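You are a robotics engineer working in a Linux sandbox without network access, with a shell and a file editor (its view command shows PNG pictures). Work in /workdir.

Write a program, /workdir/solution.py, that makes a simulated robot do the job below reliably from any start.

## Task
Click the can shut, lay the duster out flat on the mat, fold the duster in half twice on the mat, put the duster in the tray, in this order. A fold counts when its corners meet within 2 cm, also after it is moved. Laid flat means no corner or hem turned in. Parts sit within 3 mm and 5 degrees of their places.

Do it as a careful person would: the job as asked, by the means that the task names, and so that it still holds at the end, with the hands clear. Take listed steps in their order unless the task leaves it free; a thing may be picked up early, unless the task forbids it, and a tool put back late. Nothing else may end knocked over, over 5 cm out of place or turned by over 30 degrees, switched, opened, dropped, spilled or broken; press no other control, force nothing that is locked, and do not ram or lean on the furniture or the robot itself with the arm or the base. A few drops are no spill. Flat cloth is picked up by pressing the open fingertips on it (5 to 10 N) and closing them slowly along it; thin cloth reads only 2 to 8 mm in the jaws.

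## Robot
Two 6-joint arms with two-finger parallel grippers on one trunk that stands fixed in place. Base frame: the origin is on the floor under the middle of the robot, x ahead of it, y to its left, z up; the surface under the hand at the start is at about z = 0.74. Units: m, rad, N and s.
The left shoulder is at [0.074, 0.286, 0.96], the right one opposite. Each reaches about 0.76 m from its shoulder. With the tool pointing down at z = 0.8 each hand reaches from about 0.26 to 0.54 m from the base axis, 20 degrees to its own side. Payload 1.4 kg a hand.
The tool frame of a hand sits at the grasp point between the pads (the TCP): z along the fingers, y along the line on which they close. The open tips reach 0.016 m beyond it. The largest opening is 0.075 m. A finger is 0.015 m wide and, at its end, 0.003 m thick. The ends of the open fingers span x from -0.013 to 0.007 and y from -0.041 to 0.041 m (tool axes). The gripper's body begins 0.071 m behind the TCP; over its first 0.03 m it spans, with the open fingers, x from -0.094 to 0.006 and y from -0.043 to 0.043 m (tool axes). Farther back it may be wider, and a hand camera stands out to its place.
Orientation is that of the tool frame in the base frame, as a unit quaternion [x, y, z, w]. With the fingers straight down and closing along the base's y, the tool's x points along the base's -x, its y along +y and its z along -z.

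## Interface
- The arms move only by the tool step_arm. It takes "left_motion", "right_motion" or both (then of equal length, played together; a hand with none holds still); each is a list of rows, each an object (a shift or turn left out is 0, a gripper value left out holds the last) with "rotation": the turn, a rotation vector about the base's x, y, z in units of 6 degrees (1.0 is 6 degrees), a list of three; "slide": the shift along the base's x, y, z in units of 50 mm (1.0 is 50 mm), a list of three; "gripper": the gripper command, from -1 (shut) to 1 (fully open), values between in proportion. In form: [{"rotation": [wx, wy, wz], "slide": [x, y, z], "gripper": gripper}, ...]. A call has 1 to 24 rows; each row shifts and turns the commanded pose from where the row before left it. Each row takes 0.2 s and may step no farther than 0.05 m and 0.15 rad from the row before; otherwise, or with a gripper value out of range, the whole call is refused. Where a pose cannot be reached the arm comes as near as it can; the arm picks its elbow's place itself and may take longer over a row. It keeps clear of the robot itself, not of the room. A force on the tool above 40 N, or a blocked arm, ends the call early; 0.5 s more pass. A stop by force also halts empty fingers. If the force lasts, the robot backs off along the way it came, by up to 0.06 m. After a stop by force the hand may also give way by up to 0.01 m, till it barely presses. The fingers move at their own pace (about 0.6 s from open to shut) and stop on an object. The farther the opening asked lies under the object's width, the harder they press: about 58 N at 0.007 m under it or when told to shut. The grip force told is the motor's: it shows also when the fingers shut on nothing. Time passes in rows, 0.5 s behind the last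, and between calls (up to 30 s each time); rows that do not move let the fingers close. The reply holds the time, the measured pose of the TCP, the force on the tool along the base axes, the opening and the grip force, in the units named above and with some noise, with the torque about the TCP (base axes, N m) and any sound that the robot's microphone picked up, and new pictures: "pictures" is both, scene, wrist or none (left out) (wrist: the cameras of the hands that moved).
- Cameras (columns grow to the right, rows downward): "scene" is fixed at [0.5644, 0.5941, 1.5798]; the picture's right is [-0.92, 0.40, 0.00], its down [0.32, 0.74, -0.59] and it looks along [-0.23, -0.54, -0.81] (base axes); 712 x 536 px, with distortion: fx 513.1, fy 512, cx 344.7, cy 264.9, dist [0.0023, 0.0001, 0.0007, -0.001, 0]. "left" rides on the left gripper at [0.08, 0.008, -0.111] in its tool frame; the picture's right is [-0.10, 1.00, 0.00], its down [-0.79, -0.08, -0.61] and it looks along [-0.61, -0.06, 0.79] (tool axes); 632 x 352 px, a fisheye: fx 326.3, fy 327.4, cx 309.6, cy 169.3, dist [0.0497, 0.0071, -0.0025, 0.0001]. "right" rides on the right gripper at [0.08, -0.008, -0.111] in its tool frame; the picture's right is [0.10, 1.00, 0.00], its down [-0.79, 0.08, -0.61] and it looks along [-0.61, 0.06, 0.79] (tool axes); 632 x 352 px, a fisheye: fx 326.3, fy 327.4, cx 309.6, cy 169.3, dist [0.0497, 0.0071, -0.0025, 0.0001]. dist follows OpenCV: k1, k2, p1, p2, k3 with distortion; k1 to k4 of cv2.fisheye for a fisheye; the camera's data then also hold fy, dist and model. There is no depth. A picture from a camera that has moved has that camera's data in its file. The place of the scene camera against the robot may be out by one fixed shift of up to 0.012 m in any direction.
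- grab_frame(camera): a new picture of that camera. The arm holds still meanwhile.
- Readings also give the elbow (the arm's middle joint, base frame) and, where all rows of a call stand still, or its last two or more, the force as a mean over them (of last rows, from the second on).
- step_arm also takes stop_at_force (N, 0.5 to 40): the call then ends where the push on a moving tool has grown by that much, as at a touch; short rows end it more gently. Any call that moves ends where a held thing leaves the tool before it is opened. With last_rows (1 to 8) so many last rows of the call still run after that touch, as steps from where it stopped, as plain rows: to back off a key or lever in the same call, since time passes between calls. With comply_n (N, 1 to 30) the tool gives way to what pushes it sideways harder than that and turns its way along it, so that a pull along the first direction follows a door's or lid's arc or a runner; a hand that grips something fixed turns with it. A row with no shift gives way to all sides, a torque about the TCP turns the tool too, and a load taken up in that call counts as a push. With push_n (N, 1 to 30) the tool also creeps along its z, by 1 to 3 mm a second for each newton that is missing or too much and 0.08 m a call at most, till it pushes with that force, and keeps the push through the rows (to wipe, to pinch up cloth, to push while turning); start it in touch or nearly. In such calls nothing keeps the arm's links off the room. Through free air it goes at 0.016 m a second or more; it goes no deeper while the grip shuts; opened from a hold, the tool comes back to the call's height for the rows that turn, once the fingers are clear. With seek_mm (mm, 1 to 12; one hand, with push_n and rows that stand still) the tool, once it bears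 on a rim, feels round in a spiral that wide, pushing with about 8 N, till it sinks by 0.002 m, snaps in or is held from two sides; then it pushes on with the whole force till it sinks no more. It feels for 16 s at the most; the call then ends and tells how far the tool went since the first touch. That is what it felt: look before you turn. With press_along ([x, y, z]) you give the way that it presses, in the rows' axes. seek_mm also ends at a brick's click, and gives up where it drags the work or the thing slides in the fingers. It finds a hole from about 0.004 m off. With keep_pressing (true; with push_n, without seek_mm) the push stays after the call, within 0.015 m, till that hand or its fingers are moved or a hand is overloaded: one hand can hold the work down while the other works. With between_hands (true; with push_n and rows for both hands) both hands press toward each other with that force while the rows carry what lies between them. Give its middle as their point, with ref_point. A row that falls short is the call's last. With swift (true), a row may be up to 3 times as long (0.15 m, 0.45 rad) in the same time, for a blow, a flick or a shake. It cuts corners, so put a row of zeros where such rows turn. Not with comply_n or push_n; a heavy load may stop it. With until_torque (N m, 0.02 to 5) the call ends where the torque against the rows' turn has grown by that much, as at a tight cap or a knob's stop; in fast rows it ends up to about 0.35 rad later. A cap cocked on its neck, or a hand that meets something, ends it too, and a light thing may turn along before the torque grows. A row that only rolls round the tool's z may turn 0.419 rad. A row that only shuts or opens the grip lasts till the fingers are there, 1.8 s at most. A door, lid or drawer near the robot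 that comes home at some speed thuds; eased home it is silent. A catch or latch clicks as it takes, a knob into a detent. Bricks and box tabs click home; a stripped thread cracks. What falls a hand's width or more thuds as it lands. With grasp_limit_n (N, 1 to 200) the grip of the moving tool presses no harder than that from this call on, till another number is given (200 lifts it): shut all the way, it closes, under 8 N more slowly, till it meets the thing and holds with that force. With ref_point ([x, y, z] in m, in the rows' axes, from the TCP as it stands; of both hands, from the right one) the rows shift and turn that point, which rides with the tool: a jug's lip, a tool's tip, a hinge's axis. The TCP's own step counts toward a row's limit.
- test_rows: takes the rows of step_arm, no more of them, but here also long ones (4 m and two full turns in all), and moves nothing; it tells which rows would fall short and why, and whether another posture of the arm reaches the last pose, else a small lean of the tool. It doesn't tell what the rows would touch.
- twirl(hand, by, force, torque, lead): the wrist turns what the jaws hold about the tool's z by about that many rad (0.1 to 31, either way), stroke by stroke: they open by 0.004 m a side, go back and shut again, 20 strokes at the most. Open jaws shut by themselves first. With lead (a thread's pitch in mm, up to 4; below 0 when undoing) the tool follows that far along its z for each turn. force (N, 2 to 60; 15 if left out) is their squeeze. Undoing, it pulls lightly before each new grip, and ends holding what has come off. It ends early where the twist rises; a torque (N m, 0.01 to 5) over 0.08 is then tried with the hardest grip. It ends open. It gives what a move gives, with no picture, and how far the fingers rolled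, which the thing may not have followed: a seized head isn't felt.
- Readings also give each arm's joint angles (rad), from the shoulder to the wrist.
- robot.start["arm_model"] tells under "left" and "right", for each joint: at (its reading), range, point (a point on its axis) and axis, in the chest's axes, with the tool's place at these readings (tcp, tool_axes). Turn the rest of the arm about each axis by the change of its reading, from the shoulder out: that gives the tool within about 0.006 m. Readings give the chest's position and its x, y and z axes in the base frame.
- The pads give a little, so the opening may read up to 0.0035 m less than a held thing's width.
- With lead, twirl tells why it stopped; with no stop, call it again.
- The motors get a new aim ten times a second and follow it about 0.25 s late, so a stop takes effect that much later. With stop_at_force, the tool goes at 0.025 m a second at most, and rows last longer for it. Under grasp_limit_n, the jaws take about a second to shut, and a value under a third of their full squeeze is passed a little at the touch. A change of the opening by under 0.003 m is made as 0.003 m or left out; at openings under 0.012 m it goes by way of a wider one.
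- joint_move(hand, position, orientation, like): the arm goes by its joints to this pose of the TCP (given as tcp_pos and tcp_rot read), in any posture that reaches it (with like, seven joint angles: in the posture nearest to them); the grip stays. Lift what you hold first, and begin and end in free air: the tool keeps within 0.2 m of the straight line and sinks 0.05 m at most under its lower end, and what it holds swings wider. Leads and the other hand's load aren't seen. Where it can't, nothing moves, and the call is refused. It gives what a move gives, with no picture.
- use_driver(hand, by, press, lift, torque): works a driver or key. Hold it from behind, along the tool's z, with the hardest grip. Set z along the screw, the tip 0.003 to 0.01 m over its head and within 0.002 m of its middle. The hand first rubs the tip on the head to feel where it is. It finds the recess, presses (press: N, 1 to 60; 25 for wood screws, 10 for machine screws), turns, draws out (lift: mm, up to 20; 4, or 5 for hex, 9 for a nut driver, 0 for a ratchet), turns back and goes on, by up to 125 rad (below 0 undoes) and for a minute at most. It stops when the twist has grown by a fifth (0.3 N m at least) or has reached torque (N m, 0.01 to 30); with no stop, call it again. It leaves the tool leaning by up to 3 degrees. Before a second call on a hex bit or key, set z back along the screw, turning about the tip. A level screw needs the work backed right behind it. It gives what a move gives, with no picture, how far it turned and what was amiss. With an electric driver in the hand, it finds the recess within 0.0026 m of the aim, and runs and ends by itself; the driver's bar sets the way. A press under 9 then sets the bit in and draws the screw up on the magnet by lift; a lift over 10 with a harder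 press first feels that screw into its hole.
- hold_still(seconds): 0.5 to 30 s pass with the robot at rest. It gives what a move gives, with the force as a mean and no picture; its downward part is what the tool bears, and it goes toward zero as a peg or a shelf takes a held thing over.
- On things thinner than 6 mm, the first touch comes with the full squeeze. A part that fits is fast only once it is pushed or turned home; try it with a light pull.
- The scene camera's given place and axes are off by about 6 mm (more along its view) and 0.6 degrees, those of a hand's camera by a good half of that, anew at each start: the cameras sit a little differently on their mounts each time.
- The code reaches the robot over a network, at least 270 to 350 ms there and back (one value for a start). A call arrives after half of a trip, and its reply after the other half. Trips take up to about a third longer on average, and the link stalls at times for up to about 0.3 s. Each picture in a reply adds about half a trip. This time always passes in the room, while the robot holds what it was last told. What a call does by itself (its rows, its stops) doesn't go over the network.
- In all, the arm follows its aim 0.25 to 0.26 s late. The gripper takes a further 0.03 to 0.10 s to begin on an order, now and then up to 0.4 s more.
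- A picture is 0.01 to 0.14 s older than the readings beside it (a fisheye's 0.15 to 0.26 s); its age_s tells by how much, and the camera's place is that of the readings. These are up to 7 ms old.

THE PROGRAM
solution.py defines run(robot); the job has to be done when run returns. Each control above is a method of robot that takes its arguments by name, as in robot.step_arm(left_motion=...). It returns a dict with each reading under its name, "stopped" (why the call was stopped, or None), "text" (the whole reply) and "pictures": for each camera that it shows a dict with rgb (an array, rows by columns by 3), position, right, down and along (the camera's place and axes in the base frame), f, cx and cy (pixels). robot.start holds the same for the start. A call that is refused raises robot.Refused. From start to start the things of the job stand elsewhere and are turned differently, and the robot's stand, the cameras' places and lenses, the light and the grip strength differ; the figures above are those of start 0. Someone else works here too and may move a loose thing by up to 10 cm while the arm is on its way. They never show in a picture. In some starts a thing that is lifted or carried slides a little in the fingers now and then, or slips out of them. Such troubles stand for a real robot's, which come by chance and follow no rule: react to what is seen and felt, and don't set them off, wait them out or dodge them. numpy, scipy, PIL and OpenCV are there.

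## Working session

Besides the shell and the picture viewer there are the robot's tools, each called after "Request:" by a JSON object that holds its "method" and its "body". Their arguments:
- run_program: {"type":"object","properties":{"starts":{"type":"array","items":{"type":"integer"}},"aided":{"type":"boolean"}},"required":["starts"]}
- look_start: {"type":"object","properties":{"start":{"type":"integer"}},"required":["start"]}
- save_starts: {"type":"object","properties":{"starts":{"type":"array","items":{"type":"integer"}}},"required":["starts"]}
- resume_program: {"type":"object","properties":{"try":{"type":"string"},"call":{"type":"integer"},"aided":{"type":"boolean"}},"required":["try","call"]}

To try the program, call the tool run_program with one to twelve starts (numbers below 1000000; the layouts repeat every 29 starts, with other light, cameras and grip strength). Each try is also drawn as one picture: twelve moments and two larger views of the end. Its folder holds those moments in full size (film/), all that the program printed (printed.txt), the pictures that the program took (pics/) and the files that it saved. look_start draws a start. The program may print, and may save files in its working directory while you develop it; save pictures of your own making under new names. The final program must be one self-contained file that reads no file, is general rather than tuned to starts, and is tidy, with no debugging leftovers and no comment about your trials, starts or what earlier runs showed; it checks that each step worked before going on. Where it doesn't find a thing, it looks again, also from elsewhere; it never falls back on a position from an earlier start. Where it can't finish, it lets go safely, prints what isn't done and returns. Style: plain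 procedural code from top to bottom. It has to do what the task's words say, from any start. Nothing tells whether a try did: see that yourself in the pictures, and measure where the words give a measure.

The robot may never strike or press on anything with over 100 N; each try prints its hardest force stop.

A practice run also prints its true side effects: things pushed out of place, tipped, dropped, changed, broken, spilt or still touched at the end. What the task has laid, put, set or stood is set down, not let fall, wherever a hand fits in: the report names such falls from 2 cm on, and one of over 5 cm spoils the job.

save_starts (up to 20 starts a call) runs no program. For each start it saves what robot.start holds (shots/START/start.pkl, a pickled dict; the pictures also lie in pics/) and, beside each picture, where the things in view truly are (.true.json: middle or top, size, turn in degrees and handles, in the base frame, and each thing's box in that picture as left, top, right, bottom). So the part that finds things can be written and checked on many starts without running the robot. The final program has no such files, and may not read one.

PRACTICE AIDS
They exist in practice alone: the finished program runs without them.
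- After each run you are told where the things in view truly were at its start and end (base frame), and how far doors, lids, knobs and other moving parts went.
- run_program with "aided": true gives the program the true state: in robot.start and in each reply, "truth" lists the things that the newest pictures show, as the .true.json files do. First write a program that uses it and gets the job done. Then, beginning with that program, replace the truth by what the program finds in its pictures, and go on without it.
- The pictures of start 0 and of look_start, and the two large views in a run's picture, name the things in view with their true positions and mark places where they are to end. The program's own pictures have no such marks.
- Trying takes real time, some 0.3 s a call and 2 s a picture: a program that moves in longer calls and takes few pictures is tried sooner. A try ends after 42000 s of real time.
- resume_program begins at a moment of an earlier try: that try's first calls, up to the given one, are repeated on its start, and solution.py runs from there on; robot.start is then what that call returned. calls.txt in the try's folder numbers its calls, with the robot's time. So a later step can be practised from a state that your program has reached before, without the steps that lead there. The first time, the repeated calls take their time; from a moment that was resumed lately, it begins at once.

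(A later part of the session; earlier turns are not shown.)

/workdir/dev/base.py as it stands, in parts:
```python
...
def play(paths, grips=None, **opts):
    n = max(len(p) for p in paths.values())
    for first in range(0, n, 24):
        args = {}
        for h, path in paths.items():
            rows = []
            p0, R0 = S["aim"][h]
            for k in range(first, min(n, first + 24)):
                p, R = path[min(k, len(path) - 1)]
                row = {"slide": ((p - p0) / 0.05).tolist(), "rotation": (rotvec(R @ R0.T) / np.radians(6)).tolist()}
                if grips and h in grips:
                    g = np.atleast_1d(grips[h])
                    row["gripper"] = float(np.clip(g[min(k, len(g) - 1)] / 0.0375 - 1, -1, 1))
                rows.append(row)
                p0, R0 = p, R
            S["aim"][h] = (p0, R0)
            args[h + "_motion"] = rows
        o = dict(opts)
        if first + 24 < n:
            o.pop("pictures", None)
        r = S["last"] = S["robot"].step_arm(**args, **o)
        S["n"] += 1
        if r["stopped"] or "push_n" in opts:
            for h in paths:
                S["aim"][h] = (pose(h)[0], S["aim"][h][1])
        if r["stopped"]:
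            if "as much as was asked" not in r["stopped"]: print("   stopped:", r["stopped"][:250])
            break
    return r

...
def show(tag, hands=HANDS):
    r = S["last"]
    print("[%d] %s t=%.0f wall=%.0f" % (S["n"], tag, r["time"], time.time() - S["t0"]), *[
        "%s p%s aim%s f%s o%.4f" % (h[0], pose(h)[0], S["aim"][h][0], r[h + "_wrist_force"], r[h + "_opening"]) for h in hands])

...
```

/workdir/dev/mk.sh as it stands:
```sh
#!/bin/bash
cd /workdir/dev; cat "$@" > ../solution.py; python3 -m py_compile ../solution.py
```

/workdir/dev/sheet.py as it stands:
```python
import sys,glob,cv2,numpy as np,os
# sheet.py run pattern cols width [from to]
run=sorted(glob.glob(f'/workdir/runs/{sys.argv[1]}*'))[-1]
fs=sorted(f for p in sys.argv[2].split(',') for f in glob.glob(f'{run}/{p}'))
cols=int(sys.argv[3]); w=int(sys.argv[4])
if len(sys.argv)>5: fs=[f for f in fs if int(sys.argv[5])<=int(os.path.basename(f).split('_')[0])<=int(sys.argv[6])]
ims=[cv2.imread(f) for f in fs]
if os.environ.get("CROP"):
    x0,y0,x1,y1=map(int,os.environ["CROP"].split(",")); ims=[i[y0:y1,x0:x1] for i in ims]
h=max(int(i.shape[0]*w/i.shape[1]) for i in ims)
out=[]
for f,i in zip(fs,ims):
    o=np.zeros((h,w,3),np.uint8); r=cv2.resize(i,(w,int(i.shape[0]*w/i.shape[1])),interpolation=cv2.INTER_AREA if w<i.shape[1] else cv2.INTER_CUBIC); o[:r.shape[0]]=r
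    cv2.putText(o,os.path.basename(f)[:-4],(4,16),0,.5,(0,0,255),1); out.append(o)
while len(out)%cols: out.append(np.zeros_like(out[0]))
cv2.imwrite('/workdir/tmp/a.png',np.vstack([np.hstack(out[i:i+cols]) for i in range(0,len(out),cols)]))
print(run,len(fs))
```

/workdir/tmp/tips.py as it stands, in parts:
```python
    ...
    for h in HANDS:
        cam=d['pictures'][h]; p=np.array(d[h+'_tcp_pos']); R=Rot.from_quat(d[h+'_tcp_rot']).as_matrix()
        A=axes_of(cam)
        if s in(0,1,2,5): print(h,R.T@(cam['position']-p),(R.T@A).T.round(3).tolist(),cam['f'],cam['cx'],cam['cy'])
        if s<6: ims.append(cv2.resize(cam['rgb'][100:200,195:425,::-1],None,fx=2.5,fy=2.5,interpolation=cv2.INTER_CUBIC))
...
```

View /workdir/tmp/a.png

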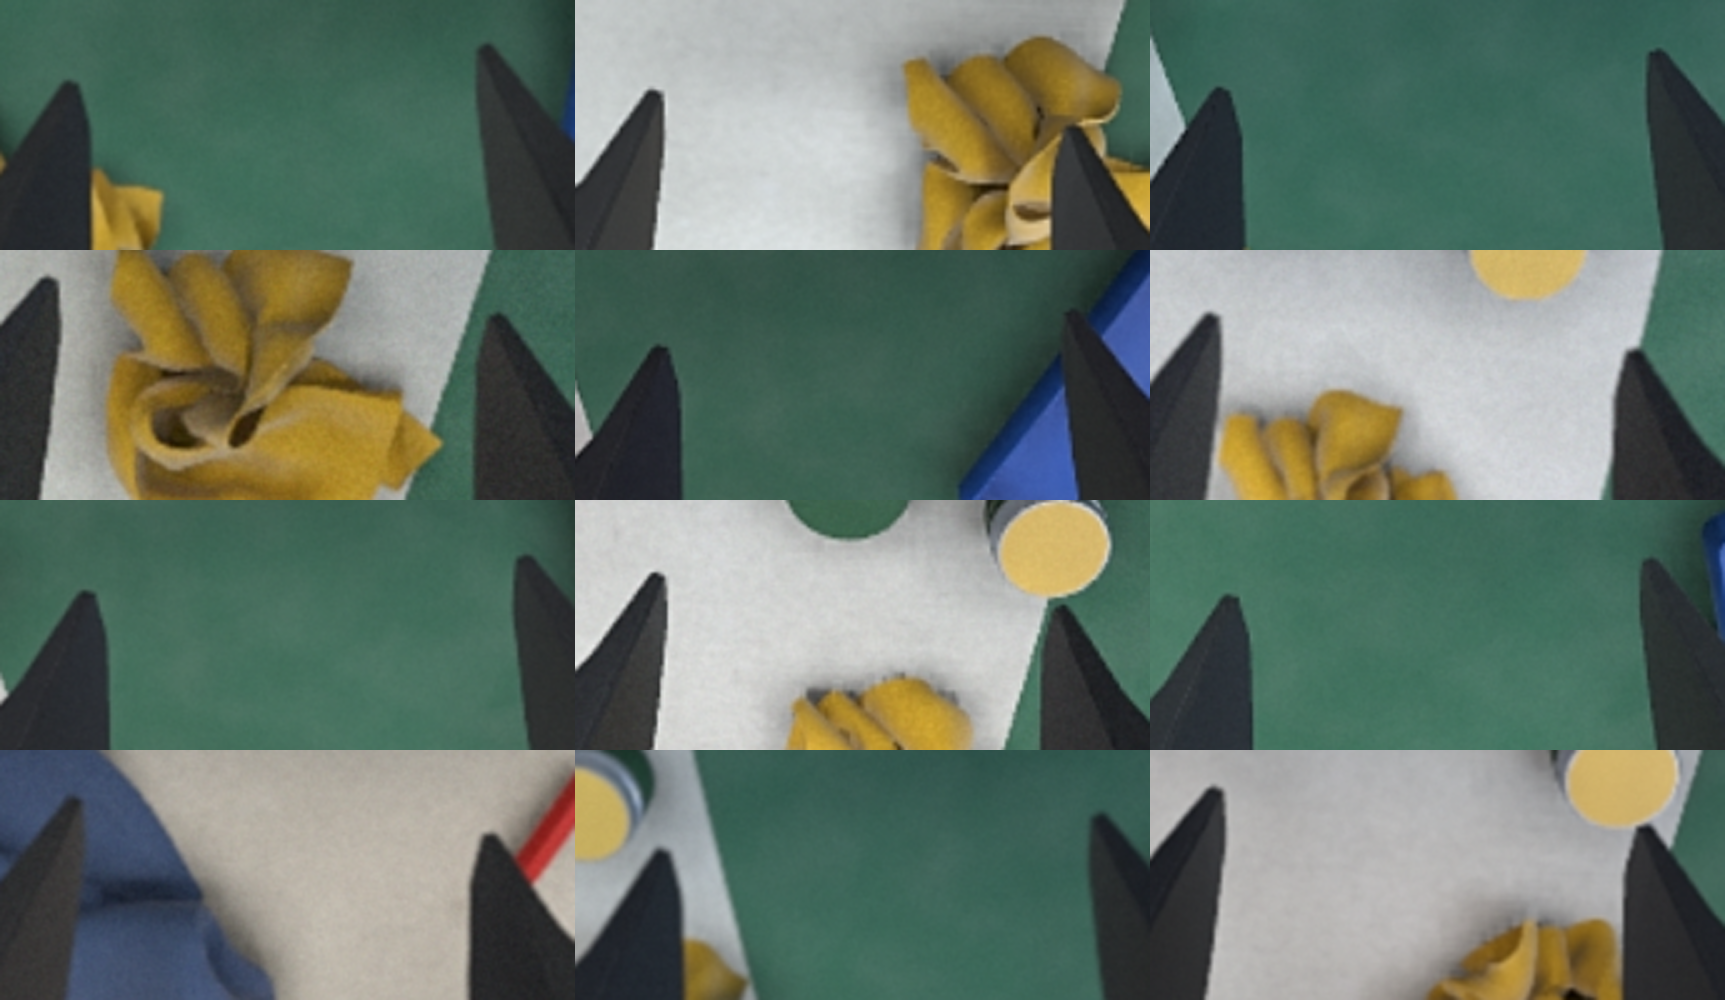

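```bash
cd /workdir/dev; cat > core.py <<'E'
import cv2
import numpy as np
from scipy.optimize import least_squares
from scipy.spatial.transform import Rotation

HANDS = ("left", "right")
SIDE = {"left": 1.0, "right": -1.0}
OTHER = {"left": "right", "right": "left"}
UP = np.array([0.0, 0.0, 1.0])
TABLE = 0.74
OPEN = 0.075
DOWN_TOOL = np.diag([-1.0, 1.0, -1.0])
TIP = np.array([0.0, 0.0, 0.016])
ERROR_TERMS = 24

S = {}


# ---------------------------------------------------------------- geometry

def unit(v):
    v = np.asarray(v, float)
    return v / (np.linalg.norm(v) + 1e-12)


def length(v):
    return float(np.linalg.norm(v))


def rot(v):
    return cv2.Rodrigues(np.asarray(v, float))[0]


def rotvec(R):
    return Rotation.from_matrix(R).as_rotvec()


def heading(v):
    return float(np.degrees(np.arctan2(v[1], v[0])))


def direction(degrees):
    return np.array([np.cos(np.radians(degrees)), np.sin(np.radians(degrees))])


def wrap(degrees, period=360.0):
    return (degrees + period / 2) % period - period / 2


def above(xy, height):
    return np.array([xy[0], xy[1], TABLE + height])


# ---------------------------------------------------------------- arm model

def tool(yaw, pitch=0.0):
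    """Fingers down, turned by yaw and leaning forward by pitch (degrees)."""
    return rot([0, 0, np.radians(yaw)]) @ rot([0, -np.radians(pitch), 0]) @ DOWN_TOOL


def shoulder(hand):
    return np.array([0.06, 0.3 * SIDE[hand], 0.96])


def arm_chain(hand, p, R):
    """Joint points and axes for a TCP pose, and how far it is from the arm's limits."""
    upper, fore = 0.264, 0.2523
    wrist = p - 0.044 * R[:, 0] - 0.1663 * R[:, 2]
    w = wrist - shoulder(hand)
    Z = rot([0, 0, np.arctan2(w[1], w[0])])
    M = Z.T @ R @ DOWN_TOOL
    pitch, side, roll = np.arctan2(M[0, 2], M[2, 2]), -np.arcsin(np.clip(M[1, 2], -1, 1)), np.arctan2(M[1, 0], M[1, 1])
    x, z = np.hypot(w[0], w[1]) - 0.02 + 0.074 * np.sin(pitch), w[2] + 0.074 * np.cos(pitch)
    span = np.hypot(x, z)
    bend = np.arccos(np.clip((span ** 2 - upper ** 2 - fore ** 2) / (2 * upper * fore), -1, 1))
    lift = np.arctan2(x, z) - np.arctan2(fore * np.sin(bend), upper + fore * np.cos(bend))
    elbow = bend + 0.2402
    margin = min((upper + fore - span) * 8, 3.054 - elbow, 1.536 - abs(pitch + np.pi - lift - elbow),
                 1.536 - abs(side), 2.059 - abs(roll), lift + 1.2)
    P = Z @ rot([0, pitch, 0])
    top = shoulder(hand) + 0.02 * Z[:, 0]
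    points = [shoulder(hand), top, top + upper * Z @ [np.sin(lift), 0, np.cos(lift)], wrist + 0.074 * P[:, 2], wrist, wrist]
    return np.array(points), np.array([UP, Z[:, 1], Z[:, 1], Z[:, 1], P[:, 0], R[:, 2]]), margin


def error_basis(hand, p, R):
    """Turn and shift of the tool for each kind of error: joint zeros, mounts, sag and link lengths."""
    points, axes, _ = arm_chain(hand, p, R)
    joint = np.c_[axes, np.cross(axes, p - points)]
    sag = np.sum(axes * np.cross(p - 0.04 * R[:, 0] - 0.13 * R[:, 2] - points, -UP), axis=1)
    eye, none = np.eye(3), np.zeros((3, 3))
    links = np.diff(points[1:5], axis=0)
    return np.vstack([0.03 * joint,
                      0.012 * np.c_[eye, np.cross(eye, p - points[0])][:2], 0.007 * np.c_[none, eye],
                      0.008 * np.c_[R.T, none], 0.005 * np.c_[none, R.T],
                      0.1 * (joint * sag[:, None])[1:5],
                      0.003 * np.c_[none, links / np.linalg.norm(links, axis=1, keepdims=True)]]).T


def read_pose(hand, reply=None):
    reply = reply or S["reply"]
    return np.array(reply[hand + "_tcp_pos"], float), Rotation.from_quat(reply[hand + "_tcp_rot"]).as_matrix()


def to_true(hand, p, R):
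    """Where the fingertips truly are when the arm reads this pose."""
    e = error_basis(hand, p, R) @ S["error"][hand]
    R = rot(e[:3]) @ R
    return p + e[3:] + R @ (TIP + S["tip"][hand]), R


def to_read(hand, tip, R):
    p, Q = tip - R @ TIP, R
    for _ in range(3):
        e = error_basis(hand, p, Q) @ S["error"][hand]
        p, Q = tip - e[3:] - R @ (TIP + S["tip"][hand]), rot(-e[:3]) @ R
    return p, Q


def pose(hand):
    return to_true(hand, *read_pose(hand))


def aim(hand):
    return to_true(hand, *S["aim"][hand])


def margin(hand, tip, R):
    return arm_chain(hand, *to_read(hand, np.asarray(tip, float), R))[2]


def posed(hand, tip, yaw, least=0.0, most=35.0):
    """A pose at this point with the least lean that the arm reaches with ease."""
    tip, best = np.asarray(tip, float), None
    for pitch in np.arange(least, most + 0.1, 2.5):
        room = min(margin(hand, tip, tool(yaw, pitch)), 0.2)
        if best is None or room > best[0]:
            best = room, tool(yaw, pitch)
        if room >= 0.2:
            break
    return tip, best[1]


# ---------------------------------------------------------------- motion

def line(start, goal, step=0.03, rows=None):
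    (p0, R0), (p1, R1) = start, goal
    turn = rotvec(R1 @ R0.T)
    rows = rows or max(1, int(np.ceil(max(length(p1 - p0) / step, length(turn) / 0.13))))
    return [(p0 + (p1 - p0) * k / rows, rot(turn * k / rows) @ R0) for k in range(1, rows + 1)]


def play(paths, widths=None, **options):
    """Send true fingertip poses, one a row (None holds still), with the openings wanted in each row."""
    widths = widths or {}
    count = max(len(path) for path in paths.values())
    for first in range(0, count, 24):
        motions, last = {}, min(count, first + 24)
        for hand, path in paths.items():
            rows = motions[hand + "_motion"] = []
            for k in range(first, last):
                p0, R0 = S["aim"][hand]
                p, R = to_read(hand, *path[k]) if k < len(path) and path[k] is not None else (p0, R0)
                slide, turn = p - p0, rotvec(R @ R0.T)
                slide, turn = slide * min(1, 0.0495 / (length(slide) + 1e-9)), turn * min(1, 0.148 / (length(turn) + 1e-9))
                rows.append({"slide": (slide / 0.05).tolist(), "rotation": (turn / np.radians(6)).tolist()})
                if hand in widths:
                    width = np.atleast_1d(widths[hand])
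                    rows[-1]["gripper"] = float(np.clip(2 * width[min(k, len(width) - 1)] / OPEN - 1, -1, 1))
                S["aim"][hand] = p0 + slide, rot(turn) @ R0
        extra = {k: v for k, v in options.items() if k != "pictures" or last == count}
        S["reply"] = S["robot"].step_arm(**motions, **extra)
        if S["reply"]["stopped"]:
            for hand in paths:
                S["aim"][hand] = read_pose(hand)
            return False
        if "push_n" in options:
            for hand in paths:
                S["aim"][hand] = read_pose(hand)[0], S["aim"][hand][1]
    return True


def move(goals, step=0.04, widths=None, rest=0, **options):
    """Straight lines to the goals, all hands arriving together."""
    starts = {hand: aim(hand) for hand in goals}
    rows = max(len(line(starts[hand], goals[hand], step)) for hand in goals)
    return play({hand: line(starts[hand], goals[hand], rows=rows) + [None] * rest for hand in goals}, widths, **options)


def shift(hands, offset, step=0.03, **options):
    return move({hand: (aim(hand)[0] + offset, aim(hand)[1]) for hand in hands}, step, **options)


def grip(hands, widths, **options):
    return play({hand: [None] * len(widths) for hand in hands}, {hand: widths for hand in hands}, **options)


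def opening(hand):
    return S["reply"][hand + "_opening"]


# ---------------------------------------------------------------- cameras

def lens(cam):
    return np.array([cam["f"], cam.get("fy", cam["f"])]), np.array([cam["cx"], cam["cy"]]), np.array(cam.get("dist", [0.0] * 5), float)


def rays(cam, pixels):
    """Unit rays through pixels, in the camera's own axes."""
    f, centre, dist = lens(cam)
    m = (np.asarray(pixels, float).reshape(-1, 2) - centre) / f
    if cam.get("model") == "fisheye":
        bent = angle = np.linalg.norm(m, axis=1) + 1e-9
        for _ in range(6):
            angle = bent / np.polyval(np.r_[dist[3::-1], 1], angle ** 2)
        return np.c_[m * (np.sin(angle) / bent)[:, None], np.cos(angle)]
    d = np.c_[cv2.undistortPoints(m[:, None], np.eye(3), dist)[:, 0], np.ones(len(m))] if len(m) else np.zeros((0, 3))
    return d / np.linalg.norm(d, axis=1, keepdims=True)


def pixels_of(cam, d):
    """Pixels of directions given in the camera's own axes."""
    f, centre, dist = lens(cam)
    if cam.get("model") == "fisheye":
        r = np.hypot(d[:, 0], d[:, 1]) + 1e-12
        angle = np.minimum(np.arctan2(r, d[:, 2]), 1.6)
        return d[:, :2] * (angle * np.polyval(np.r_[dist[3::-1], 1], angle ** 2) / r)[:, None] * f + centre
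    x, y = np.clip(d[:, :2] / np.maximum(d[:, 2:], 1e-3), -2, 2).T
    r2 = x * x + y * y
    k = 1 + dist[0] * r2 + dist[1] * r2 ** 2 + dist[4] * r2 ** 3
    return np.c_[x * k + 2 * dist[2] * x * y + dist[3] * (r2 + 2 * x * x),
                 y * k + 2 * dist[3] * x * y + dist[2] * (r2 + 2 * y * y)] * f + centre


def camera_pose(view, e=None):
    """The camera's true place and axes."""
    if e is None:
        e = view["basis"] @ S["error"][view["name"]]
    E = rot(e[:3])
    return view["pivot"] + e[3:] + E @ (view["position"] - view["pivot"]), E @ view["axes"]


def project(view, points):
    place, axes = camera_pose(view)
    return pixels_of(view, (np.asarray(points, float).reshape(-1, 3) - place) @ axes)


def on_plane(view, pixels, height=0.0):
    """Where pixels lie on a level plane at this height over the table."""
    place, axes = camera_pose(view)
    d = rays(view, pixels) @ axes.T
    return place[:2] + d[:, :2] * ((TABLE + height - place[2]) / np.minimum(d[:, 2], -0.02))[:, None]


def sample(image, pixels):
    q = np.asarray(pixels, np.float32)
    flat = q.reshape(len(q), -1, 2)
    return cv2.remap(image, flat, None, cv2.INTER_LINEAR, borderMode=cv2.BORDER_REPLICATE).reshape(q.shape[:-1] + image.shape[2:])


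def make_view(name, reply, picture):
    """A picture with what is needed to place it, and its colours sorted."""
    view = dict(picture, name=name, position=np.array(picture["position"], float))
    u, _, vt = np.linalg.svd(np.array([picture["right"], picture["down"], picture["along"]], float).T)
    view["axes"] = u @ vt
    if name == "scene":
        view["pivot"], view["basis"] = view["position"], np.diag([0.01] * 3 + [0.01] * 3)
    else:
        view["pivot"], view["tool"] = read_pose(name, reply)
        view["basis"] = error_basis(name, view["pivot"], view["tool"])
    x = cv2.GaussianBlur(picture["rgb"].astype(np.float32), (0, 0), 0.8) + 4
    top = x.max(2)
    pale = (x.min(2) > 0.75 * top) & (top > np.percentile(top, 60)) & (top < 250)
    if name not in S["white"] and pale.sum() > 2000:
        S["white"][name] = np.median(x[pale], axis=0)
    white = S["white"].get(name, np.ones(3, np.float32))
    view["log"] = np.log(x * (white.mean() / white)).astype(np.float32)
    r, g, b = view["log"].transpose(2, 0, 1)
    view["green"] = (g - r > 0.3) & (g - b > 0.12)
    view["blue"] = (b - r > 0.55) & (b - g > 0.35)
    view["yellow"] = (r - b > 0.33) & (r - g > 0.03) & (r - g < 0.6) & (g - b > 0.17)
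    return view


def blobs(mask, smallest):
    """The connected parts of a mask, largest first."""
    count, labels, stats, _ = cv2.connectedComponentsWithStats(mask.astype(np.uint8))
    return [labels == i for i in np.argsort(-stats[1:, 4]) + 1 if stats[i, 4] >= smallest]


def tidy(mask, size=3):
    return cv2.morphologyEx(mask.astype(np.uint8), cv2.MORPH_OPEN, np.ones((size, size), np.uint8)) > 0


def outline(mask):
    """Border pixels of a mask, and the outward direction at each."""
    contours, _ = cv2.findContours(mask.astype(np.uint8), cv2.RETR_LIST, cv2.CHAIN_APPROX_NONE)
    if not contours:
        return np.zeros((0, 2)), np.zeros((0, 2))
    p = np.vstack(contours)[:, 0]
    soft = cv2.GaussianBlur(mask.astype(np.float32), (0, 0), 2.5)
    n = -np.c_[cv2.Sobel(soft, -1, 1, 0)[p[:, 1], p[:, 0]], cv2.Sobel(soft, -1, 0, 1)[p[:, 1], p[:, 0]]]
    inside = (p.min(1) > 5) & (p[:, 0] < mask.shape[1] - 6) & (p[:, 1] < mask.shape[0] - 6)
    return p[inside].astype(float), (n / (np.linalg.norm(n, axis=1, keepdims=True) + 1e-9))[inside]


def table_border(view, mask):
    """Exact pixels of a dark mask's border where the pale table lies behind it."""
    p, n = outline(mask)
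    if not len(p):
        return p
    t = np.arange(-3, 5.1, 0.5)
    r, g, b = sample(view["log"], p[:, None] + n[:, None] * t[:, None]).transpose(2, 0, 1)
    good = (np.abs(r - g)[:, -1] < 0.1) & (np.abs(b - g)[:, -1] < 0.12) & (r[:, -1] - r[:, 0] > 0.7)
    v = np.exp(2.2 * r)
    share = np.clip((v[:, -1:] - v) / (v[:, -1:] - v[:, :1] + 1e-6), 0, 1)
    return (p + n * (t[0] - 0.25 + 0.5 * share.sum(1))[:, None])[good]


# ---------------------------------------------------------------- calibration on the mat's edges

def mat_corners(mat=None):
    x, y, turn, a, b = S["mat"] if mat is None else mat
    return np.array([[a, b], [-a, b], [-a, -b], [a, -b]]) @ rot([0, 0, turn])[:2, :2].T + [x, y]


def mat_pixels(view):
    parts = blobs(tidy(view["green"], 5), 600)
    if not parts:
        return np.zeros((0, 2))
    return table_border(view, np.any([m for m in parts if m.sum() > 0.2 * parts[0].sum()], axis=0))


def edge_misfit(view, x, sides=None):
    """Pixel distances from the seen mat edge to the model; x is the camera's error, then the mat."""
    place, axes = camera_pose(view, x[:6])
    d = view["edge"] @ axes.T
    a = np.c_[mat_corners(x[6:]), np.full(4, TABLE)] - place
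    b = np.roll(a, -1, axis=0)
    n = np.cross(a, b)
    n /= np.linalg.norm(n, axis=1, keepdims=True)
    off = d @ n.T
    if sides is None:
        a, b = (v / np.linalg.norm(v, axis=1, keepdims=True) for v in (a, b))
        beyond = np.maximum(0, np.maximum(-d @ np.cross(n, a).T, -d @ np.cross(b, n).T))
        sides = np.argmin(np.hypot(off, beyond), axis=1)
    return off[np.arange(len(d)), sides] * view["f"], sides


def calibrate(scales=(3.0, 1.5)):
    """Fit the mat, the scene camera and both arms' errors to all mat edges seen so far."""
    spans = {"scene": slice(5, 11), "left": slice(11, 11 + ERROR_TERMS), "right": slice(11 + ERROR_TERMS, None)}
    for scale in scales:
        x = np.r_[S["mat"], S["error"]["scene"], S["error"]["left"], S["error"]["right"]]
        prior = np.r_[np.full(5, 1 / 0.03 ** 2), np.ones(len(x) - 5)]
        H, g = np.diag(prior), prior * (x - np.r_[S["mat_seen"], np.zeros(len(x) - 5)])
        for view in S["edges"]:
            local = np.r_[view["basis"] @ S["error"][view["name"]], S["mat"]]
            r, sides = edge_misfit(view, local)
            J = np.array([edge_misfit(view, local + 1e-5 * e, sides)[0] - r for e in np.eye(11)]).T / 1e-5
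            A = np.zeros((len(r), len(x)))
            A[:, :5], A[:, spans[view["name"]]] = J[:, 6:], J[:, :6] @ view["basis"]
            w = (2.0 if view["name"] == "scene" else 0.25) / (1 + (r / scale) ** 2)
            H, g = H + A.T @ (A * w[:, None]), g + A.T @ (w * r)
        x -= np.linalg.solve(H, g)
        S["mat"] = x[:5]
        S["error"] = {name: x[span] for name, span in spans.items()}


def remember_edges(view):
    edge = mat_pixels(view)
    if len(edge) >= 40:
        edge = edge[np.linspace(0, len(edge) - 1, 200 if view["name"] == "scene" else 48).astype(int)]
        S["edges"].append(dict({k: view[k] for k in ("name", "position", "axes", "pivot", "basis", "f")}, edge=rays(view, edge)))


def views(learn=True):
    """The pictures of the last reply; the mat's edges in them refine the calibration."""
    found = {name: make_view(name, S["reply"], picture) for name, picture in S["reply"].get("pictures", {}).items()}
    if learn:
        for name in HANDS:
            if name in found:
                remember_edges(found[name])
        calibrate()
    return found


def look(name="scene"):
    return make_view(name, S["reply"], S["robot"].grab_frame(camera=name)["pictures"][name])


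def find_fingertips(hand, shots):
    """How far the fingertips lie from where the hand's camera expects them."""
    view = shots[0]
    bright = cv2.GaussianBlur(np.max([v["rgb"].max(2) for v in shots], axis=0).astype(np.float32), (0, 0), 0.7)

    def expected(offset):
        tips = view["pivot"] + (TIP + offset + [[0, -0.0388, 0], [0, 0.0388, 0]]) @ view["tool"].T
        return pixels_of(view, (tips - view["position"]) @ view["axes"])

    seen = []
    for u, v in np.round(expected(np.zeros(3))).astype(int):
        patch = cv2.resize(bright[v - 30:v + 45, u - 30:u + 30], None, fx=4, fy=4, interpolation=cv2.INTER_LINEAR)
        dark = blobs(patch < np.percentile(patch, 3) + 0.5 * (np.percentile(patch, 70) - np.percentile(patch, 3)), 1000)
        if not dark or dark[0][0].any():
            return np.zeros(3)
        rows, columns = np.nonzero(dark[0])
        seen.append([u - 30.4 + columns[rows < rows.min() + 8].mean() / 4, v - 30.4 + rows.min() / 4])
    S.setdefault("dbg", {})[hand] = seen
    fit = least_squares(lambda d: np.r_[(expected(d) - seen).ravel(), d / 0.008], np.zeros(3))
    return fit.x if length(fit.x) < 0.015 else np.zeros(3)


def begin(robot):
    S.clear()
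    S.update(robot=robot, reply=robot.start, edges=[], white={}, tip={hand: np.zeros(3) for hand in HANDS},
             error={"scene": np.zeros(6), "left": np.zeros(ERROR_TERMS), "right": np.zeros(ERROR_TERMS)})
    S["aim"] = {hand: read_pose(hand) for hand in HANDS}


def find_mat(view):
    edge = mat_pixels(view)
    if len(edge) < 200:
        return False
    points = on_plane(view, edge)
    centre, size, turn = cv2.minAreaRect(points.astype(np.float32))
    if abs(wrap(turn, 180)) > 45:
        size = size[::-1]
    S["mat"] = S["mat_seen"] = np.r_[centre, np.radians(wrap(turn, 90)), np.array(size) / 2]
    remember_edges(view)
    calibrate((30, 10, 3))
    return True
E
cat > ../tmp/cal3.py <<'E'
import pickle,sys,time
exec(open('/workdir/dev/core.py').read())
np.set_printoptions(precision=4,suppress=True,linewidth=170)
class Rb: pass
for s in (0,3,5):
  for use in ([0,4,9,13],range(16)):
    out,truth=pickle.load(open(f'/workdir/runs/008_start{s}/cal.pkl','rb'))
    rb=Rb(); rb.start=pickle.load(open(f'/workdir/shots/{s}/start.pkl','rb')); begin(rb)
    t=time.time()
    find_mat(make_view('scene',None,out[0][1])); m0=S['mat'].copy()
    vs={h:[make_view(h,r,c) for hh,c,r in out if hh==h] for h in HANDS}
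    for h in HANDS:
        for i in use: remember_edges(vs[h][i])
        S['tip'][h]=find_fingertips(h,[vs[h][i] for i in use])
    calibrate((40,20,10,5,3,1.5,1.5))
    print(s,m0,S['mat'],[x for x in truth if x['name']=='mat'][0]['top'],S['tip'],'%.1f'%(time.time()-t))
    P={h:np.array([to_true(h,v['pivot'],v['tool'])[0]-np.r_[S['mat'][:2],0] for v in vs[h]]) for h in HANDS}
    if len(use)==4: P0=P
    else: print([ (np.abs(P[h]-P0[h]).mean(0)*1000).round(1) for h in HANDS])
# tips over all starts
res={h:[] for h in HANDS}
for s in range(40):
    rb=Rb(); rb.start=pickle.load(open(f'/workdir/shots/{s}/start.pkl','rb')); begin(rb)
    v=views(False); ok=find_mat(v['scene']); print(S['mat'].round(3)[2:],end=' ')
    for h in HANDS:
        d=find_fingertips(h,[v[h]])
        if d.any(): res[h].append(d)
for h in HANDS: print(h,len(res[h]),np.mean(res[h],0),np.std(res[h],0))
E
python3 ../tmp/cal3.py
```

```text
0 [ 0.4113  0.0542 -0.0005  0.1934  0.1764] [ 0.4087  0.0541 -0.0029  0.1937  0.1768] [0.41, 0.055, 0.74] {'left': array([ 0.0071, -0.0018,  0.0012]), 'right': array([ 0.0003,  0.0005, -0.0045])} 1.4
0 [ 0.4113  0.0542 -0.0005  0.1934  0.1764] [ 0.408   0.0541 -0.0023  0.1937  0.1768] [0.41, 0.055, 0.74] {'left': array([ 0.007 , -0.0018,  0.0013]), 'right': array([ 0.0003,  0.0005, -0.0044])} 1.9
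[array([0.8, 1. , 0.4]), array([0.9, 1. , 1.3])]
3 [ 0.4595  0.0115 -0.0074  0.1935  0.1763] [ 0.4504  0.005  -0.0006  0.1929  0.1757] [0.46, 0.005, 0.74] {'left': array([ 0.0085,  0.0032, -0.0062]), 'right': array([ 0.    , -0.0006,  0.0023])} 1.2
3 [ 0.4595  0.0115 -0.0074  0.1935  0.1763] [0.4549 0.0069 0.0017 0.194  0.1768] [0.46, 0.005, 0.74] {'left': array([ 0.0085,  0.0032, -0.0062]), 'right': array([ 0.    , -0.0005,  0.0022])} 1.7
[array([1.7, 1.2, 0.8]), array([2. , 1.8, 2.2])]
5 [ 0.4723  0.1988 -0.0004  0.1911  0.1746] [0.4643 0.2049 0.0018 0.1929 0.1761] [0.46, 0.205, 0.74] {'left': array([ 0.0074,  0.0037, -0.0068]), 'right': array([ 0.0096, -0.0017, -0.0031])} 1.2
5 [ 0.4723  0.1988 -0.0004  0.1911  0.1746] [ 0.4611  0.2059 -0.002   0.1928  0.1757] [0.46, 0.205, 0.74] {'left': array([ 0.0075,  0.0037, -0.0069]), 'right': array([ 0.0096, -0.0017, -0.0032])} 1.6
[array([0.8, 1.4, 1.4]), array([1.3, 1.9, 0.8])]
[-0.     0.193  0.176] [-0.006  0.192  0.175] [0.001 0.192 0.175] [-0.007  0.193  0.176] [-0.003  0.194  0.177] [0.001 0.191 0.139] [0.    0.192 0.175] [0.01  0.193 0.177] [-0.008  0.19   0.172] [0.009 0.194 0.177] [-0.001  0.193  0.177] [-0.001  0.193  0.176] [-0.008  0.192  0.175] [-0.013  0.191  0.175] [-0.     0.192  0.175] [0.004 0.194 0.177] [0.003 0.192 0.175] [0.001 0.192 0.175] [0.    0.19  0.173] [-0.005  0.193  0.176] [0.    0.192 0.176] [-0.009  0.194  0.177] [0.007 0.193 0.176] [-0.008  0.193  0.177] [-0.007  0.193  0.176] [0.009 0.193 0.176] [-0.002  0.192  0.175] [-0.006  0.191  0.175] [-0.007  0.193  0.177] [0.001 0.192 0.175] [-0.001  0.192  0.175] [0.004 0.191 0.174] [-0.008  0.192  0.176] [0.    0.193 0.176] [-0.004  0.189  0.173] [0.003 0.193 0.176] [-0.001  0.19   0.174] [0.005 0.193 0.176] [-0.002  0.191  0.175] [0.006 0.193 0.176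] left 20 [ 0.0074  0.0009 -0.0036] [0.0022 0.0017 0.0029]
right 27 [ 0.006  -0.0006 -0.0022] [0.0034 0.0023 0.0042]
```

```bash
cd /workdir/dev; python3 - <<'E'
s=open('core.py').read()
s=s.replace("v = np.exp(2.2 * r)","v = np.exp(r)")
s=s.replace("TIP = np.array([0.0, 0.0, 0.016])","TIP = np.array([0.003, 0.0, 0.016])")
s=s.replace("(TIP + offset + [[0, -0.0388, 0], [0, 0.0388, 0]])","(offset + [[0.0065, -0.0388, 0.0135], [0.0065, 0.0388, 0.0135]])")
s=s.replace('''    S.setdefault("dbg", {})[hand] = seen\n''','')
s=s.replace('''    edge = mat_pixels(view)
    if len(edge) < 200:
        return False
    points = on_plane(view, edge)
''','''    if len(mat_pixels(view)) < 200:
        return False
    points = on_plane(view, outline(blobs(tidy(view["green"], 7), 1)[0])[0])
''')
s+='''

def parked(hand):
    return np.array([0.22, 0.41 * SIDE[hand], 0.97]), tool(20 * SIDE[hand])


def park(hands=HANDS):
    move({hand: parked(hand) for hand in hands}, 0.048, {hand: OPEN for hand in hands})


def survey():
    """Find the mat, then view it with both hands to learn where the arms truly are."""
    park()
    if not find_mat(look()):
        return False
    x, y = S["mat"][:2]
    shots = {hand: [] for hand in HANDS}
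    plan = [((-0.20, 0.20, 0.22), 35, 0), ((-0.02, 0.20, 0.13), 75, 10), ((-0.17, 0.13, 0.11), 5, 15), ((-0.10, 0.17, 0.20), 45, 25)]
    for (dx, dy, height), yaw, pitch in plan:
        move({hand: posed(hand, above((max(x + dx, 0.23), y + dy * SIDE[hand]), height), -yaw * SIDE[hand], pitch) for hand in HANDS},
             0.048, rest=2, pictures="wrist")
        for hand, view in views(False).items():
            shots[hand].append(view)
            remember_edges(view)
    calibrate((40, 20, 10, 5, 3, 1.5, 1.5))
    for hand in HANDS:
        S["tip"][hand] = find_fingertips(hand, shots[hand])
    return True
'''
open('core.py','w').write(s)
E
python3 ../tmp/cal3.py | head -9 | cut -c1-130
cat > dbg.py <<'E'
import time, pickle, os
np.set_printoptions(precision=3, suppress=True, linewidth=170)
T0 = time.time()
def truth(name="duster"):
    r = S["robot"].grab_frame(camera="scene")
    return [t for t in r["truth"] if t["name"] == name][0]
def frame():
    m = np.array([t for t in S["robot"].start["truth"] if t["name"] == "mat"][0]["top"]) if "off" not in S else None
    if m is not None: S["off"] = m
    return lambda p: np.r_[S["mat"][:2], 0] + (np.array(p) - S["off"] * [1, 1, 0]) @ rot([0, 0, S["mat"][2]]).T
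def cloth(tag=""):
    t = truth(); c = frame()(t["own_corners"])
    d = [round(float(np.linalg.norm(c[i] - c[j])), 3) for i, j in [(0, 1), (1, 2), (2, 3), (3, 0), (0, 2), (1, 3)]]
    print("%.0f" % S["reply"]["time"], tag, c.round(3).tolist(), t["lies_open"], t["top_z"], d)
    return c
def show(tag, hands=HANDS):
    r = S["reply"]
    print("%.0f %s" % (r["time"], tag), *["%s p%s aim%s f%s o%.4f" % (h[0], pose(h)[0], aim(h)[0], r[h + "_wrist_force"], r[h + "_opening"]) for h in hands], (r["stopped"] or "")[:70])
def keep():
    pickle.dump({k: v for k, v in S.items() if k not in ("robot", "reply")}, open("state.pkl", "wb"))
def restore(robot, run):
    begin(robot); a = S["aim"]
    S.update(pickle.load(open("/workdir/runs/%s/state.pkl" % run, "rb"))); S["aim"] = a
def settle(goals, tol=0.002, tries=3, **options):
    for _ in range(tries):
        off = {h: goals[h] - pose(h)[0] for h in goals}
        if max(length(o) for o in off.values()) < tol: break
        move({h: (aim(h)[0] + off[h], aim(h)[1]) for h in goals}, rest=1, **options)
def pinch(hand, xy, yaw, width=0.06, push=7, least=5, pics=None, steps=8):
    p, R = posed(hand, above(xy, 0), yaw, least)
    o = {"pictures": "wrist"} if pics else {}
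    move({hand: (p + 0.07 * UP, R)}, widths={hand: width})
    move({hand: (p + 0.015 * UP, R)}, 0.02, rest=1)
    settle({hand: p + 0.012 * UP}, tries=1)
    grip([hand], [width] * 6, push_n=push, press_along=[0, 0, -1], **o); show("press", [hand]); print("   err", pose(hand)[0] - p)
    grip([hand], list(np.linspace(width, 0, steps + 1)[1:]), push_n=push, press_along=[0, 0, -1], **o); show("shut", [hand])
    return opening(hand) > 0.0006
E
cat > e6.py <<'E'
def both(x,yc,w,h,yaw=25,step=0.025,**o):
    move({hd: posed(hd,above((x,yc+w/2*SIDE[hd]),h),-yaw*SIDE[hd],15,60) for hd in HANDS},step,**o)
def run(robot):
    begin(robot); survey(); print(S['mat'],S['tip']); frame(); keep()
    park(['left'])
    mx,my=S['mat'][:2]
    c = cloth(); cen=frame()(truth()['centre'])
    pinch('right', c[1] + 0.01*unit(cen-c[1]), 35, 0.06, push=4)
    shift(['right'], 0.12*UP, 0.03)
    move({'right': posed('right',[0.40,-0.02,1.10],35,20,60)},0.03)
    move({'right': posed('right',[mx-0.08,my+0.1,1.17],45,20,70)},0.03,rest=3); c=cloth('hang')
    L=pose('right')[0][2]-c[:,2].min(); print('L',L)
    p=above((mx-0.08,my+0.1),L-0.01); move({'right': posed('right',p,45,20,70)},0.02)
    move({'right': posed('right',p+[0.12,-0.2,-0.17],30,20,70)},0.02); c=cloth('tail')
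    d = unit((c[1]-c[3])*[1,1,0])
    pinch('left', c[3]+0.025*d, heading(d), 0.06,pics=1)
    shift(['left'], 0.06*UP, 0.02); cloth('lift')
    both(mx+0.1,my,0.25,0.26); 
    both(mx+0.1,my,L-0.03,0.26,step=0.01,rest=2,pictures='wrist'); cloth('diag'); show('')
    both(mx+0.1,my,L-0.03,0.2)
    both(mx-0.1,my,L-0.03,0.06,pictures='wrist'); cloth('tri')
E
./mk.sh core.py dbg.py e6.py
```

```text
0 [ 0.4115  0.0538 -0.0006  0.1928  0.1758] [ 0.4086  0.0538 -0.0033  0.1933  0.1764] [0.41, 0.055, 0.74] {'left': array([ 0.0007,
0 [ 0.4115  0.0538 -0.0006  0.1928  0.1758] [ 0.408   0.0537 -0.0028  0.1932  0.1764] [0.41, 0.055, 0.74] {'left': array([ 0.0006,
[array([0.9, 1. , 0.5]), array([0.9, 1. , 1.3])]
3 [ 0.4604  0.0122 -0.0071  0.1929  0.1759] [ 0.4504  0.005  -0.0003  0.1924  0.1753] [0.46, 0.005, 0.74] {'left': array([ 0.0021,
3 [ 0.4604  0.0122 -0.0071  0.1929  0.1759] [0.4549 0.007  0.0019 0.1935 0.1764] [0.46, 0.005, 0.74] {'left': array([ 0.0021,  0.0
[array([1.7, 1.1, 0.8]), array([2. , 1.7, 2.2])]
5 [ 0.473   0.199  -0.0002  0.1906  0.1741] [0.4643 0.2047 0.0021 0.1923 0.1756] [0.46, 0.205, 0.74] {'left': array([ 0.001 ,  0.0
5 [ 0.473   0.199  -0.0002  0.1906  0.1741] [ 0.4611  0.206  -0.0016  0.1923  0.1753] [0.46, 0.205, 0.74] {'left': array([ 0.001 ,
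[array([0.8, 1.6, 1.6]), array([1.3, 1.9, 0.9])]
```

Request:
{"method": "run_program", "body": {"starts": [1,3,4], "aided": true}}

```text
start 1: the program ran to its end; ended at 68 s after 34 calls; force stops 0; side effects: none; picture: runs/009_start1/film.png
truly, at the start (base frame, m): wax can middle [0.304, -0.135, 0.759], turned 50.0 degrees; wax can lid middle [0.271, -0.26, 0.746], turned -110.0 degrees; duster middle [0.491, -0.223, 0.758], its own corners [[0.411, -0.182, 0.741], [0.413, -0.289, 0.749], [0.54, -0.182, 0.742], [0.506, -0.112, 0.741]], 25% lying open; mat top [0.41, 0.055, 0.74], turned -90.0 degrees; tray top [0.461, 0.342, 0.744], turned -100.0 degrees; crayon middle [0.321, -0.411, 0.748], turned -20.0 degrees; tray middle [0.461, 0.342, 0.755], turned -100.0 degrees
truly, at the end (base frame, m): wax can middle [0.304, -0.135, 0.759], turned 50.0 degrees; wax can lid middle [0.271, -0.26, 0.746], turned -110.0 degrees; duster middle [0.492, -0.224, 0.757], its own corners [[0.407, -0.182, 0.741], [0.405, -0.28, 0.751], [0.54, -0.182, 0.742], [0.506, -0.112, 0.741]], 26% lying open; mat top [0.41, 0.055, 0.74], turned -90.0 degrees; tray top [0.461, 0.342, 0.744], turned -100.0 degrees; tray middle [0.461, 0.342, 0.755], turned -100.0 degrees; crayon middle [0.321, -0.411, 0.748], turned -20.0 degrees
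[ 0.414  0.052 -0.009  0.193  0.176] {'left': array([ 0.003,  0.   , -0.003]), 'right': array([ 0.008, -0.004, -0.004])}
18  [[0.413, -0.185, 0.741], [0.414, -0.292, 0.749], [0.542, -0.186, 0.742], [0.508, -0.116, 0.741]] 0.25 0.819 [0.107, 0.166, 0.078, 0.118, 0.129, 0.2]
26 press r p[ 0.423 -0.286  0.738] aim[ 0.423 -0.286  0.738] f[-0.9, -0.4, 5.6] o0.0600 
   err [ 0.002  0.    -0.002]
29 shut r p[ 0.423 -0.284  0.738] aim[ 0.423 -0.284  0.738] f[0.3, 0.1, 3.9] o0.0208 stopped in row 5 (right hand): the held thing left the tool; the comma
36 hang [[0.409, -0.185, 0.741], [0.406, -0.283, 0.751], [0.542, -0.186, 0.742], [0.508, -0.116, 0.741]] 0.26 0.799 [0.099, 0.167, 0.078, 0.121, 0.133, 0.196]
L 0.4348807700164684
42 tail [[0.409, -0.185, 0.741], [0.406, -0.283, 0.751], [0.542, -0.186, 0.742], [0.508, -0.116, 0.741]] 0.26 0.799 [0.099, 0.167, 0.078, 0.121, 0.133, 0.196]
51 press l p[ 0.436 -0.013  0.782] aim[ 0.436 -0.017  0.783] f[-1.4, 1.2, 0.6] o0.0600 
   err [-0.059  0.124  0.042]
54 shut l p[ 0.438 -0.015  0.775] aim[ 0.438 -0.018  0.775] f[-0.7, -0.2, 1.9] o0.0000 
55 lift [[0.409, -0.185, 0.741], [0.406, -0.283, 0.751], [0.542, -0.186, 0.742], [0.508, -0.116, 0.741]] 0.26 0.799 [0.099, 0.167, 0.078, 0.121, 0.133, 0.196]
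62 diag [[0.409, -0.185, 0.741], [0.406, -0.283, 0.751], [0.542, -0.186, 0.742], [0.508, -0.116, 0.741]] 0.26 0.799 [0.099, 0.167, 0.078, 0.121, 0.133, 0.196]
62  l p[0.507 0.254 0.953] aim[0.514 0.254 1.   ] f[0.6, -0.1, -0.4] o0.0000 r p[ 0.519 -0.149  0.998] aim[ 0.514 -0.151  1.   ] f[1.6, 2.0, 1.4] o0.0234 
67 tri [[0.409, -0.185, 0.741], [0.406, -0.283, 0.751], [0.542, -0.186, 0.742], [0.508, -0.116, 0.741]] 0.26 0.799 [0.099, 0.167, 0.078, 0.121, 0.133, 0.196]

start 3: the program ran to its end; ended at 76 s after 34 calls; force stops 0; side effects: buffing cloth is still touched; picture: runs/009_start3/film.png
truly, at the start (base frame, m): wax can middle [0.362, -0.187, 0.759], turned 17.0 degrees; wax can lid middle [0.356, -0.28, 0.746], turned -136.0 degrees; duster middle [0.559, -0.236, 0.758], its own corners [[0.5, -0.213, 0.741], [0.478, -0.297, 0.766], [0.6, -0.203, 0.744], [0.575, -0.129, 0.743]], 25% lying open; mat top [0.46, 0.005, 0.74], turned -90.0 degrees; tray top [0.404, 0.27, 0.744], turned -84.0 degrees; crayon middle [0.371, -0.461, 0.748], turned -20.0 degrees; tray middle [0.404, 0.27, 0.755], turned -84.0 degrees
truly, at the end (base frame, m): wax can middle [0.362, -0.187, 0.759], turned 17.0 degrees; wax can lid middle [0.356, -0.28, 0.746], turned -136.0 degrees; duster middle [0.42, -0.009, 0.769], its own corners [[0.4, -0.065, 0.744], [0.337, -0.077, 0.824], [0.555, -0.063, 0.741], [0.335, 0.089, 0.786]], 26% lying open; mat top [0.46, 0.005, 0.74], turned -90.0 degrees; tray top [0.404, 0.27, 0.744], turned -84.0 degrees; tray middle [0.404, 0.27, 0.755], turned -84.0 degrees; crayon middle [0.371, -0.461, 0.748], turned -20.0 degrees
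[0.458 0.006 0.001 0.192 0.176] {'left': array([ 0.002,  0.003, -0.004]), 'right': array([-0.007, -0.001,  0.005])}
19  [[0.498, -0.212, 0.741], [0.476, -0.296, 0.766], [0.598, -0.202, 0.744], [0.573, -0.128, 0.743]] 0.25 0.807 [0.09, 0.156, 0.078, 0.113, 0.101, 0.195]
27 press r p[ 0.486 -0.289  0.738] aim[ 0.485 -0.289  0.738] f[-0.8, 0.3, 3.8] o0.0600 
   err [ 0.001  0.001 -0.002]
30 shut r p[ 0.486 -0.288  0.738] aim[ 0.485 -0.289  0.738] f[-0.9, 0.5, 3.4] o0.0029 
37 hang [[0.33, 0.131, 1.135], [0.337, 0.071, 1.166], [0.382, 0.135, 0.992], [0.411, 0.174, 0.978]] 0.14 1.208 [0.068, 0.191, 0.05, 0.182, 0.152, 0.226]
L 0.16881500666818816
46 tail [[0.477, 0.021, 0.762], [0.466, -0.09, 0.784], [0.357, 0.016, 0.774], [0.414, 0.1, 0.76]] 0.25 0.797 [0.114, 0.153, 0.102, 0.101, 0.121, 0.198]
55 press l p[0.423 0.075 0.739] aim[0.422 0.075 0.739] f[-0.5, -0.5, 6.0] o0.0600 
   err [ 0.002 -0.    -0.001]
62 shut l p[0.429 0.074 0.738] aim[0.428 0.074 0.738] f[-2.5, 2.1, 8.2] o0.0075 
64 lift [[0.465, 0.017, 0.767], [0.466, -0.09, 0.784], [0.356, 0.014, 0.773], [0.416, 0.093, 0.794]] 0.24 0.797 [0.108, 0.152, 0.101, 0.094, 0.109, 0.19]
70 diag [[0.52, -0.05, 0.944], [0.513, -0.085, 1.023], [0.542, -0.081, 0.826], [0.524, 0.092, 0.99]] 0.15 1.047 [0.087, 0.199, 0.239, 0.149, 0.124, 0.18]
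70  l p[0.546 0.078 0.965] aim[0.558 0.075 1.   ] f[4.4, -1.7, -0.1] o0.0071 r p[ 0.545 -0.072  0.988] aim[ 0.558 -0.064  1.   ] f[-4.5, -2.5, -1.9] o0.0027 
76 tri [[0.398, -0.064, 0.744], [0.335, -0.077, 0.824], [0.553, -0.062, 0.741], [0.333, 0.089, 0.786]] 0.26 0.833 [0.103, 0.234, 0.271, 0.172, 0.155, 0.17]

start 4: the program ran to its end; ended at 87 s after 34 calls; force stops 0; side effects: buffing cloth is still touched; picture: runs/009_start4/film.png
truly, at the start (base frame, m): wax can middle [0.335, -0.138, 0.759], turned -87.0 degrees; wax can lid middle [0.342, -0.252, 0.746], turned -8.0 degrees; duster middle [0.542, -0.19, 0.76], its own corners [[0.501, -0.168, 0.741], [0.453, -0.24, 0.752], [0.593, -0.145, 0.752], [0.567, -0.084, 0.741]], 21% lying open; mat top [0.46, 0.105, 0.74], turned -90.0 degrees; tray top [0.498, 0.383, 0.744], turned -80.0 degrees; crayon middle [0.371, -0.361, 0.748], turned -20.0 degrees; blue shorts middle [0.475, -0.625, 0.766], its own corners (two of the hem, then the upper outer ends) [[0.503, -0.548, 0.741], [0.511, -0.725, 0.741], [0.47, -0.614, 0.761], [0.5, -0.605, 0.768]], the middle of its top edge [0.515, -0.554, 0.765], 21% lying open; tray middle [0.498, 0.383, 0.755], turned -80.0 degrees
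truly, at the end (base frame, m): wax can middle [0.335, -0.138, 0.759], turned -87.0 degrees; wax can lid middle [0.342, -0.252, 0.746], turned -8.0 degrees; duster middle [0.422, 0.096, 0.775], its own corners [[0.401, 0.073, 0.741], [0.343, 0.024, 0.8], [0.56, 0.094, 0.744], [0.329, 0.193, 0.775]], 26% lying open; mat top [0.46, 0.105, 0.74], turned -90.0 degrees; tray top [0.498, 0.383, 0.744], turned -80.0 degrees; tray middle [0.498, 0.383, 0.755], turned -80.0 degrees; crayon middle [0.371, -0.361, 0.748], turned -20.0 degrees
[0.456 0.103 0.006 0.193 0.176] {'left': array([-0.001,  0.001,  0.001]), 'right': array([-0.   , -0.001,  0.003])}
18  [[0.499, -0.17, 0.741], [0.452, -0.242, 0.752], [0.591, -0.147, 0.752], [0.565, -0.086, 0.741]] 0.21 0.805 [0.087, 0.169, 0.067, 0.107, 0.095, 0.194]
26 press r p[ 0.464 -0.236  0.741] aim[ 0.463 -0.236  0.741] f[0.1, -0.6, 4.7] o0.0600 
   err [0.003 0.001 0.001]
40 shut r p[ 0.463 -0.235  0.741] aim[ 0.463 -0.235  0.741] f[-0.1, 0.8, 5.5] o0.0089 
48 hang [[0.318, 0.194, 1.148], [0.34, 0.172, 1.154], [0.327, 0.19, 0.999], [0.41, 0.231, 0.971]] 0.12 1.223 [0.032, 0.157, 0.097, 0.203, 0.149, 0.205]
L 0.18381515845177188
56 tail [[0.472, 0.042, 0.749], [0.475, 0.002, 0.751], [0.358, 0.086, 0.741], [0.398, 0.185, 0.741]] 0.3 0.797 [0.04, 0.145, 0.107, 0.162, 0.123, 0.199]
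65 press l p[0.409 0.162 0.738] aim[0.409 0.162 0.739] f[0.6, 0.4, 3.7] o0.0598 
   err [ 0.001 -0.    -0.002]
73 shut l p[0.419 0.164 0.738] aim[0.418 0.163 0.738] f[-0.1, 1.1, 9.7] o0.0083 
75 lift [[0.472, 0.036, 0.751], [0.475, 0.002, 0.751], [0.355, 0.077, 0.741], [0.398, 0.189, 0.779]] 0.27 0.797 [0.034, 0.142, 0.126, 0.173, 0.125, 0.205]
81 diag [[0.53, 0.07, 0.911], [0.527, 0.011, 0.987], [0.587, 0.039, 0.818], [0.518, 0.19, 0.974]] 0.13 1.052 [0.096, 0.182, 0.228, 0.136, 0.113, 0.18]
81  l p[0.537 0.18  0.982] aim[0.556 0.18  1.   ] f[-0.1, 0.7, 0.9] o0.0079 r p[0.548 0.017 0.986] aim[0.556 0.026 1.   ] f[-2.0, -1.1, 0.6] o0.0032 
86 tri [[0.398, 0.07, 0.741], [0.34, 0.021, 0.8], [0.557, 0.092, 0.744], [0.325, 0.19, 0.775]] 0.26 0.837 [0.096, 0.235, 0.253, 0.144, 0.16, 0.171]
```

```bash
cd /workdir; ls runs/009_start4/pics | grep png | tr '\n' ' '; python3 dev/sheet.py 009_start4 'pics/*.png' 4 440 12 60
```

```text
000_left.png 000_right.png 000_scene.png 002_scene.png 003_left.png 003_right.png 004_left.png 004_right.png 006_left.png 006_right.png 007_left.png 007_right.png 010_scene.png 011_scene.png 023_scene.png 027_scene.png 032_left.png 033_left.png 036_scene.png 038_left.png 038_right.png 040_scene.png 042_left.png 042_right.png 043_scene.png /workdir/runs/009_start4 11
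```

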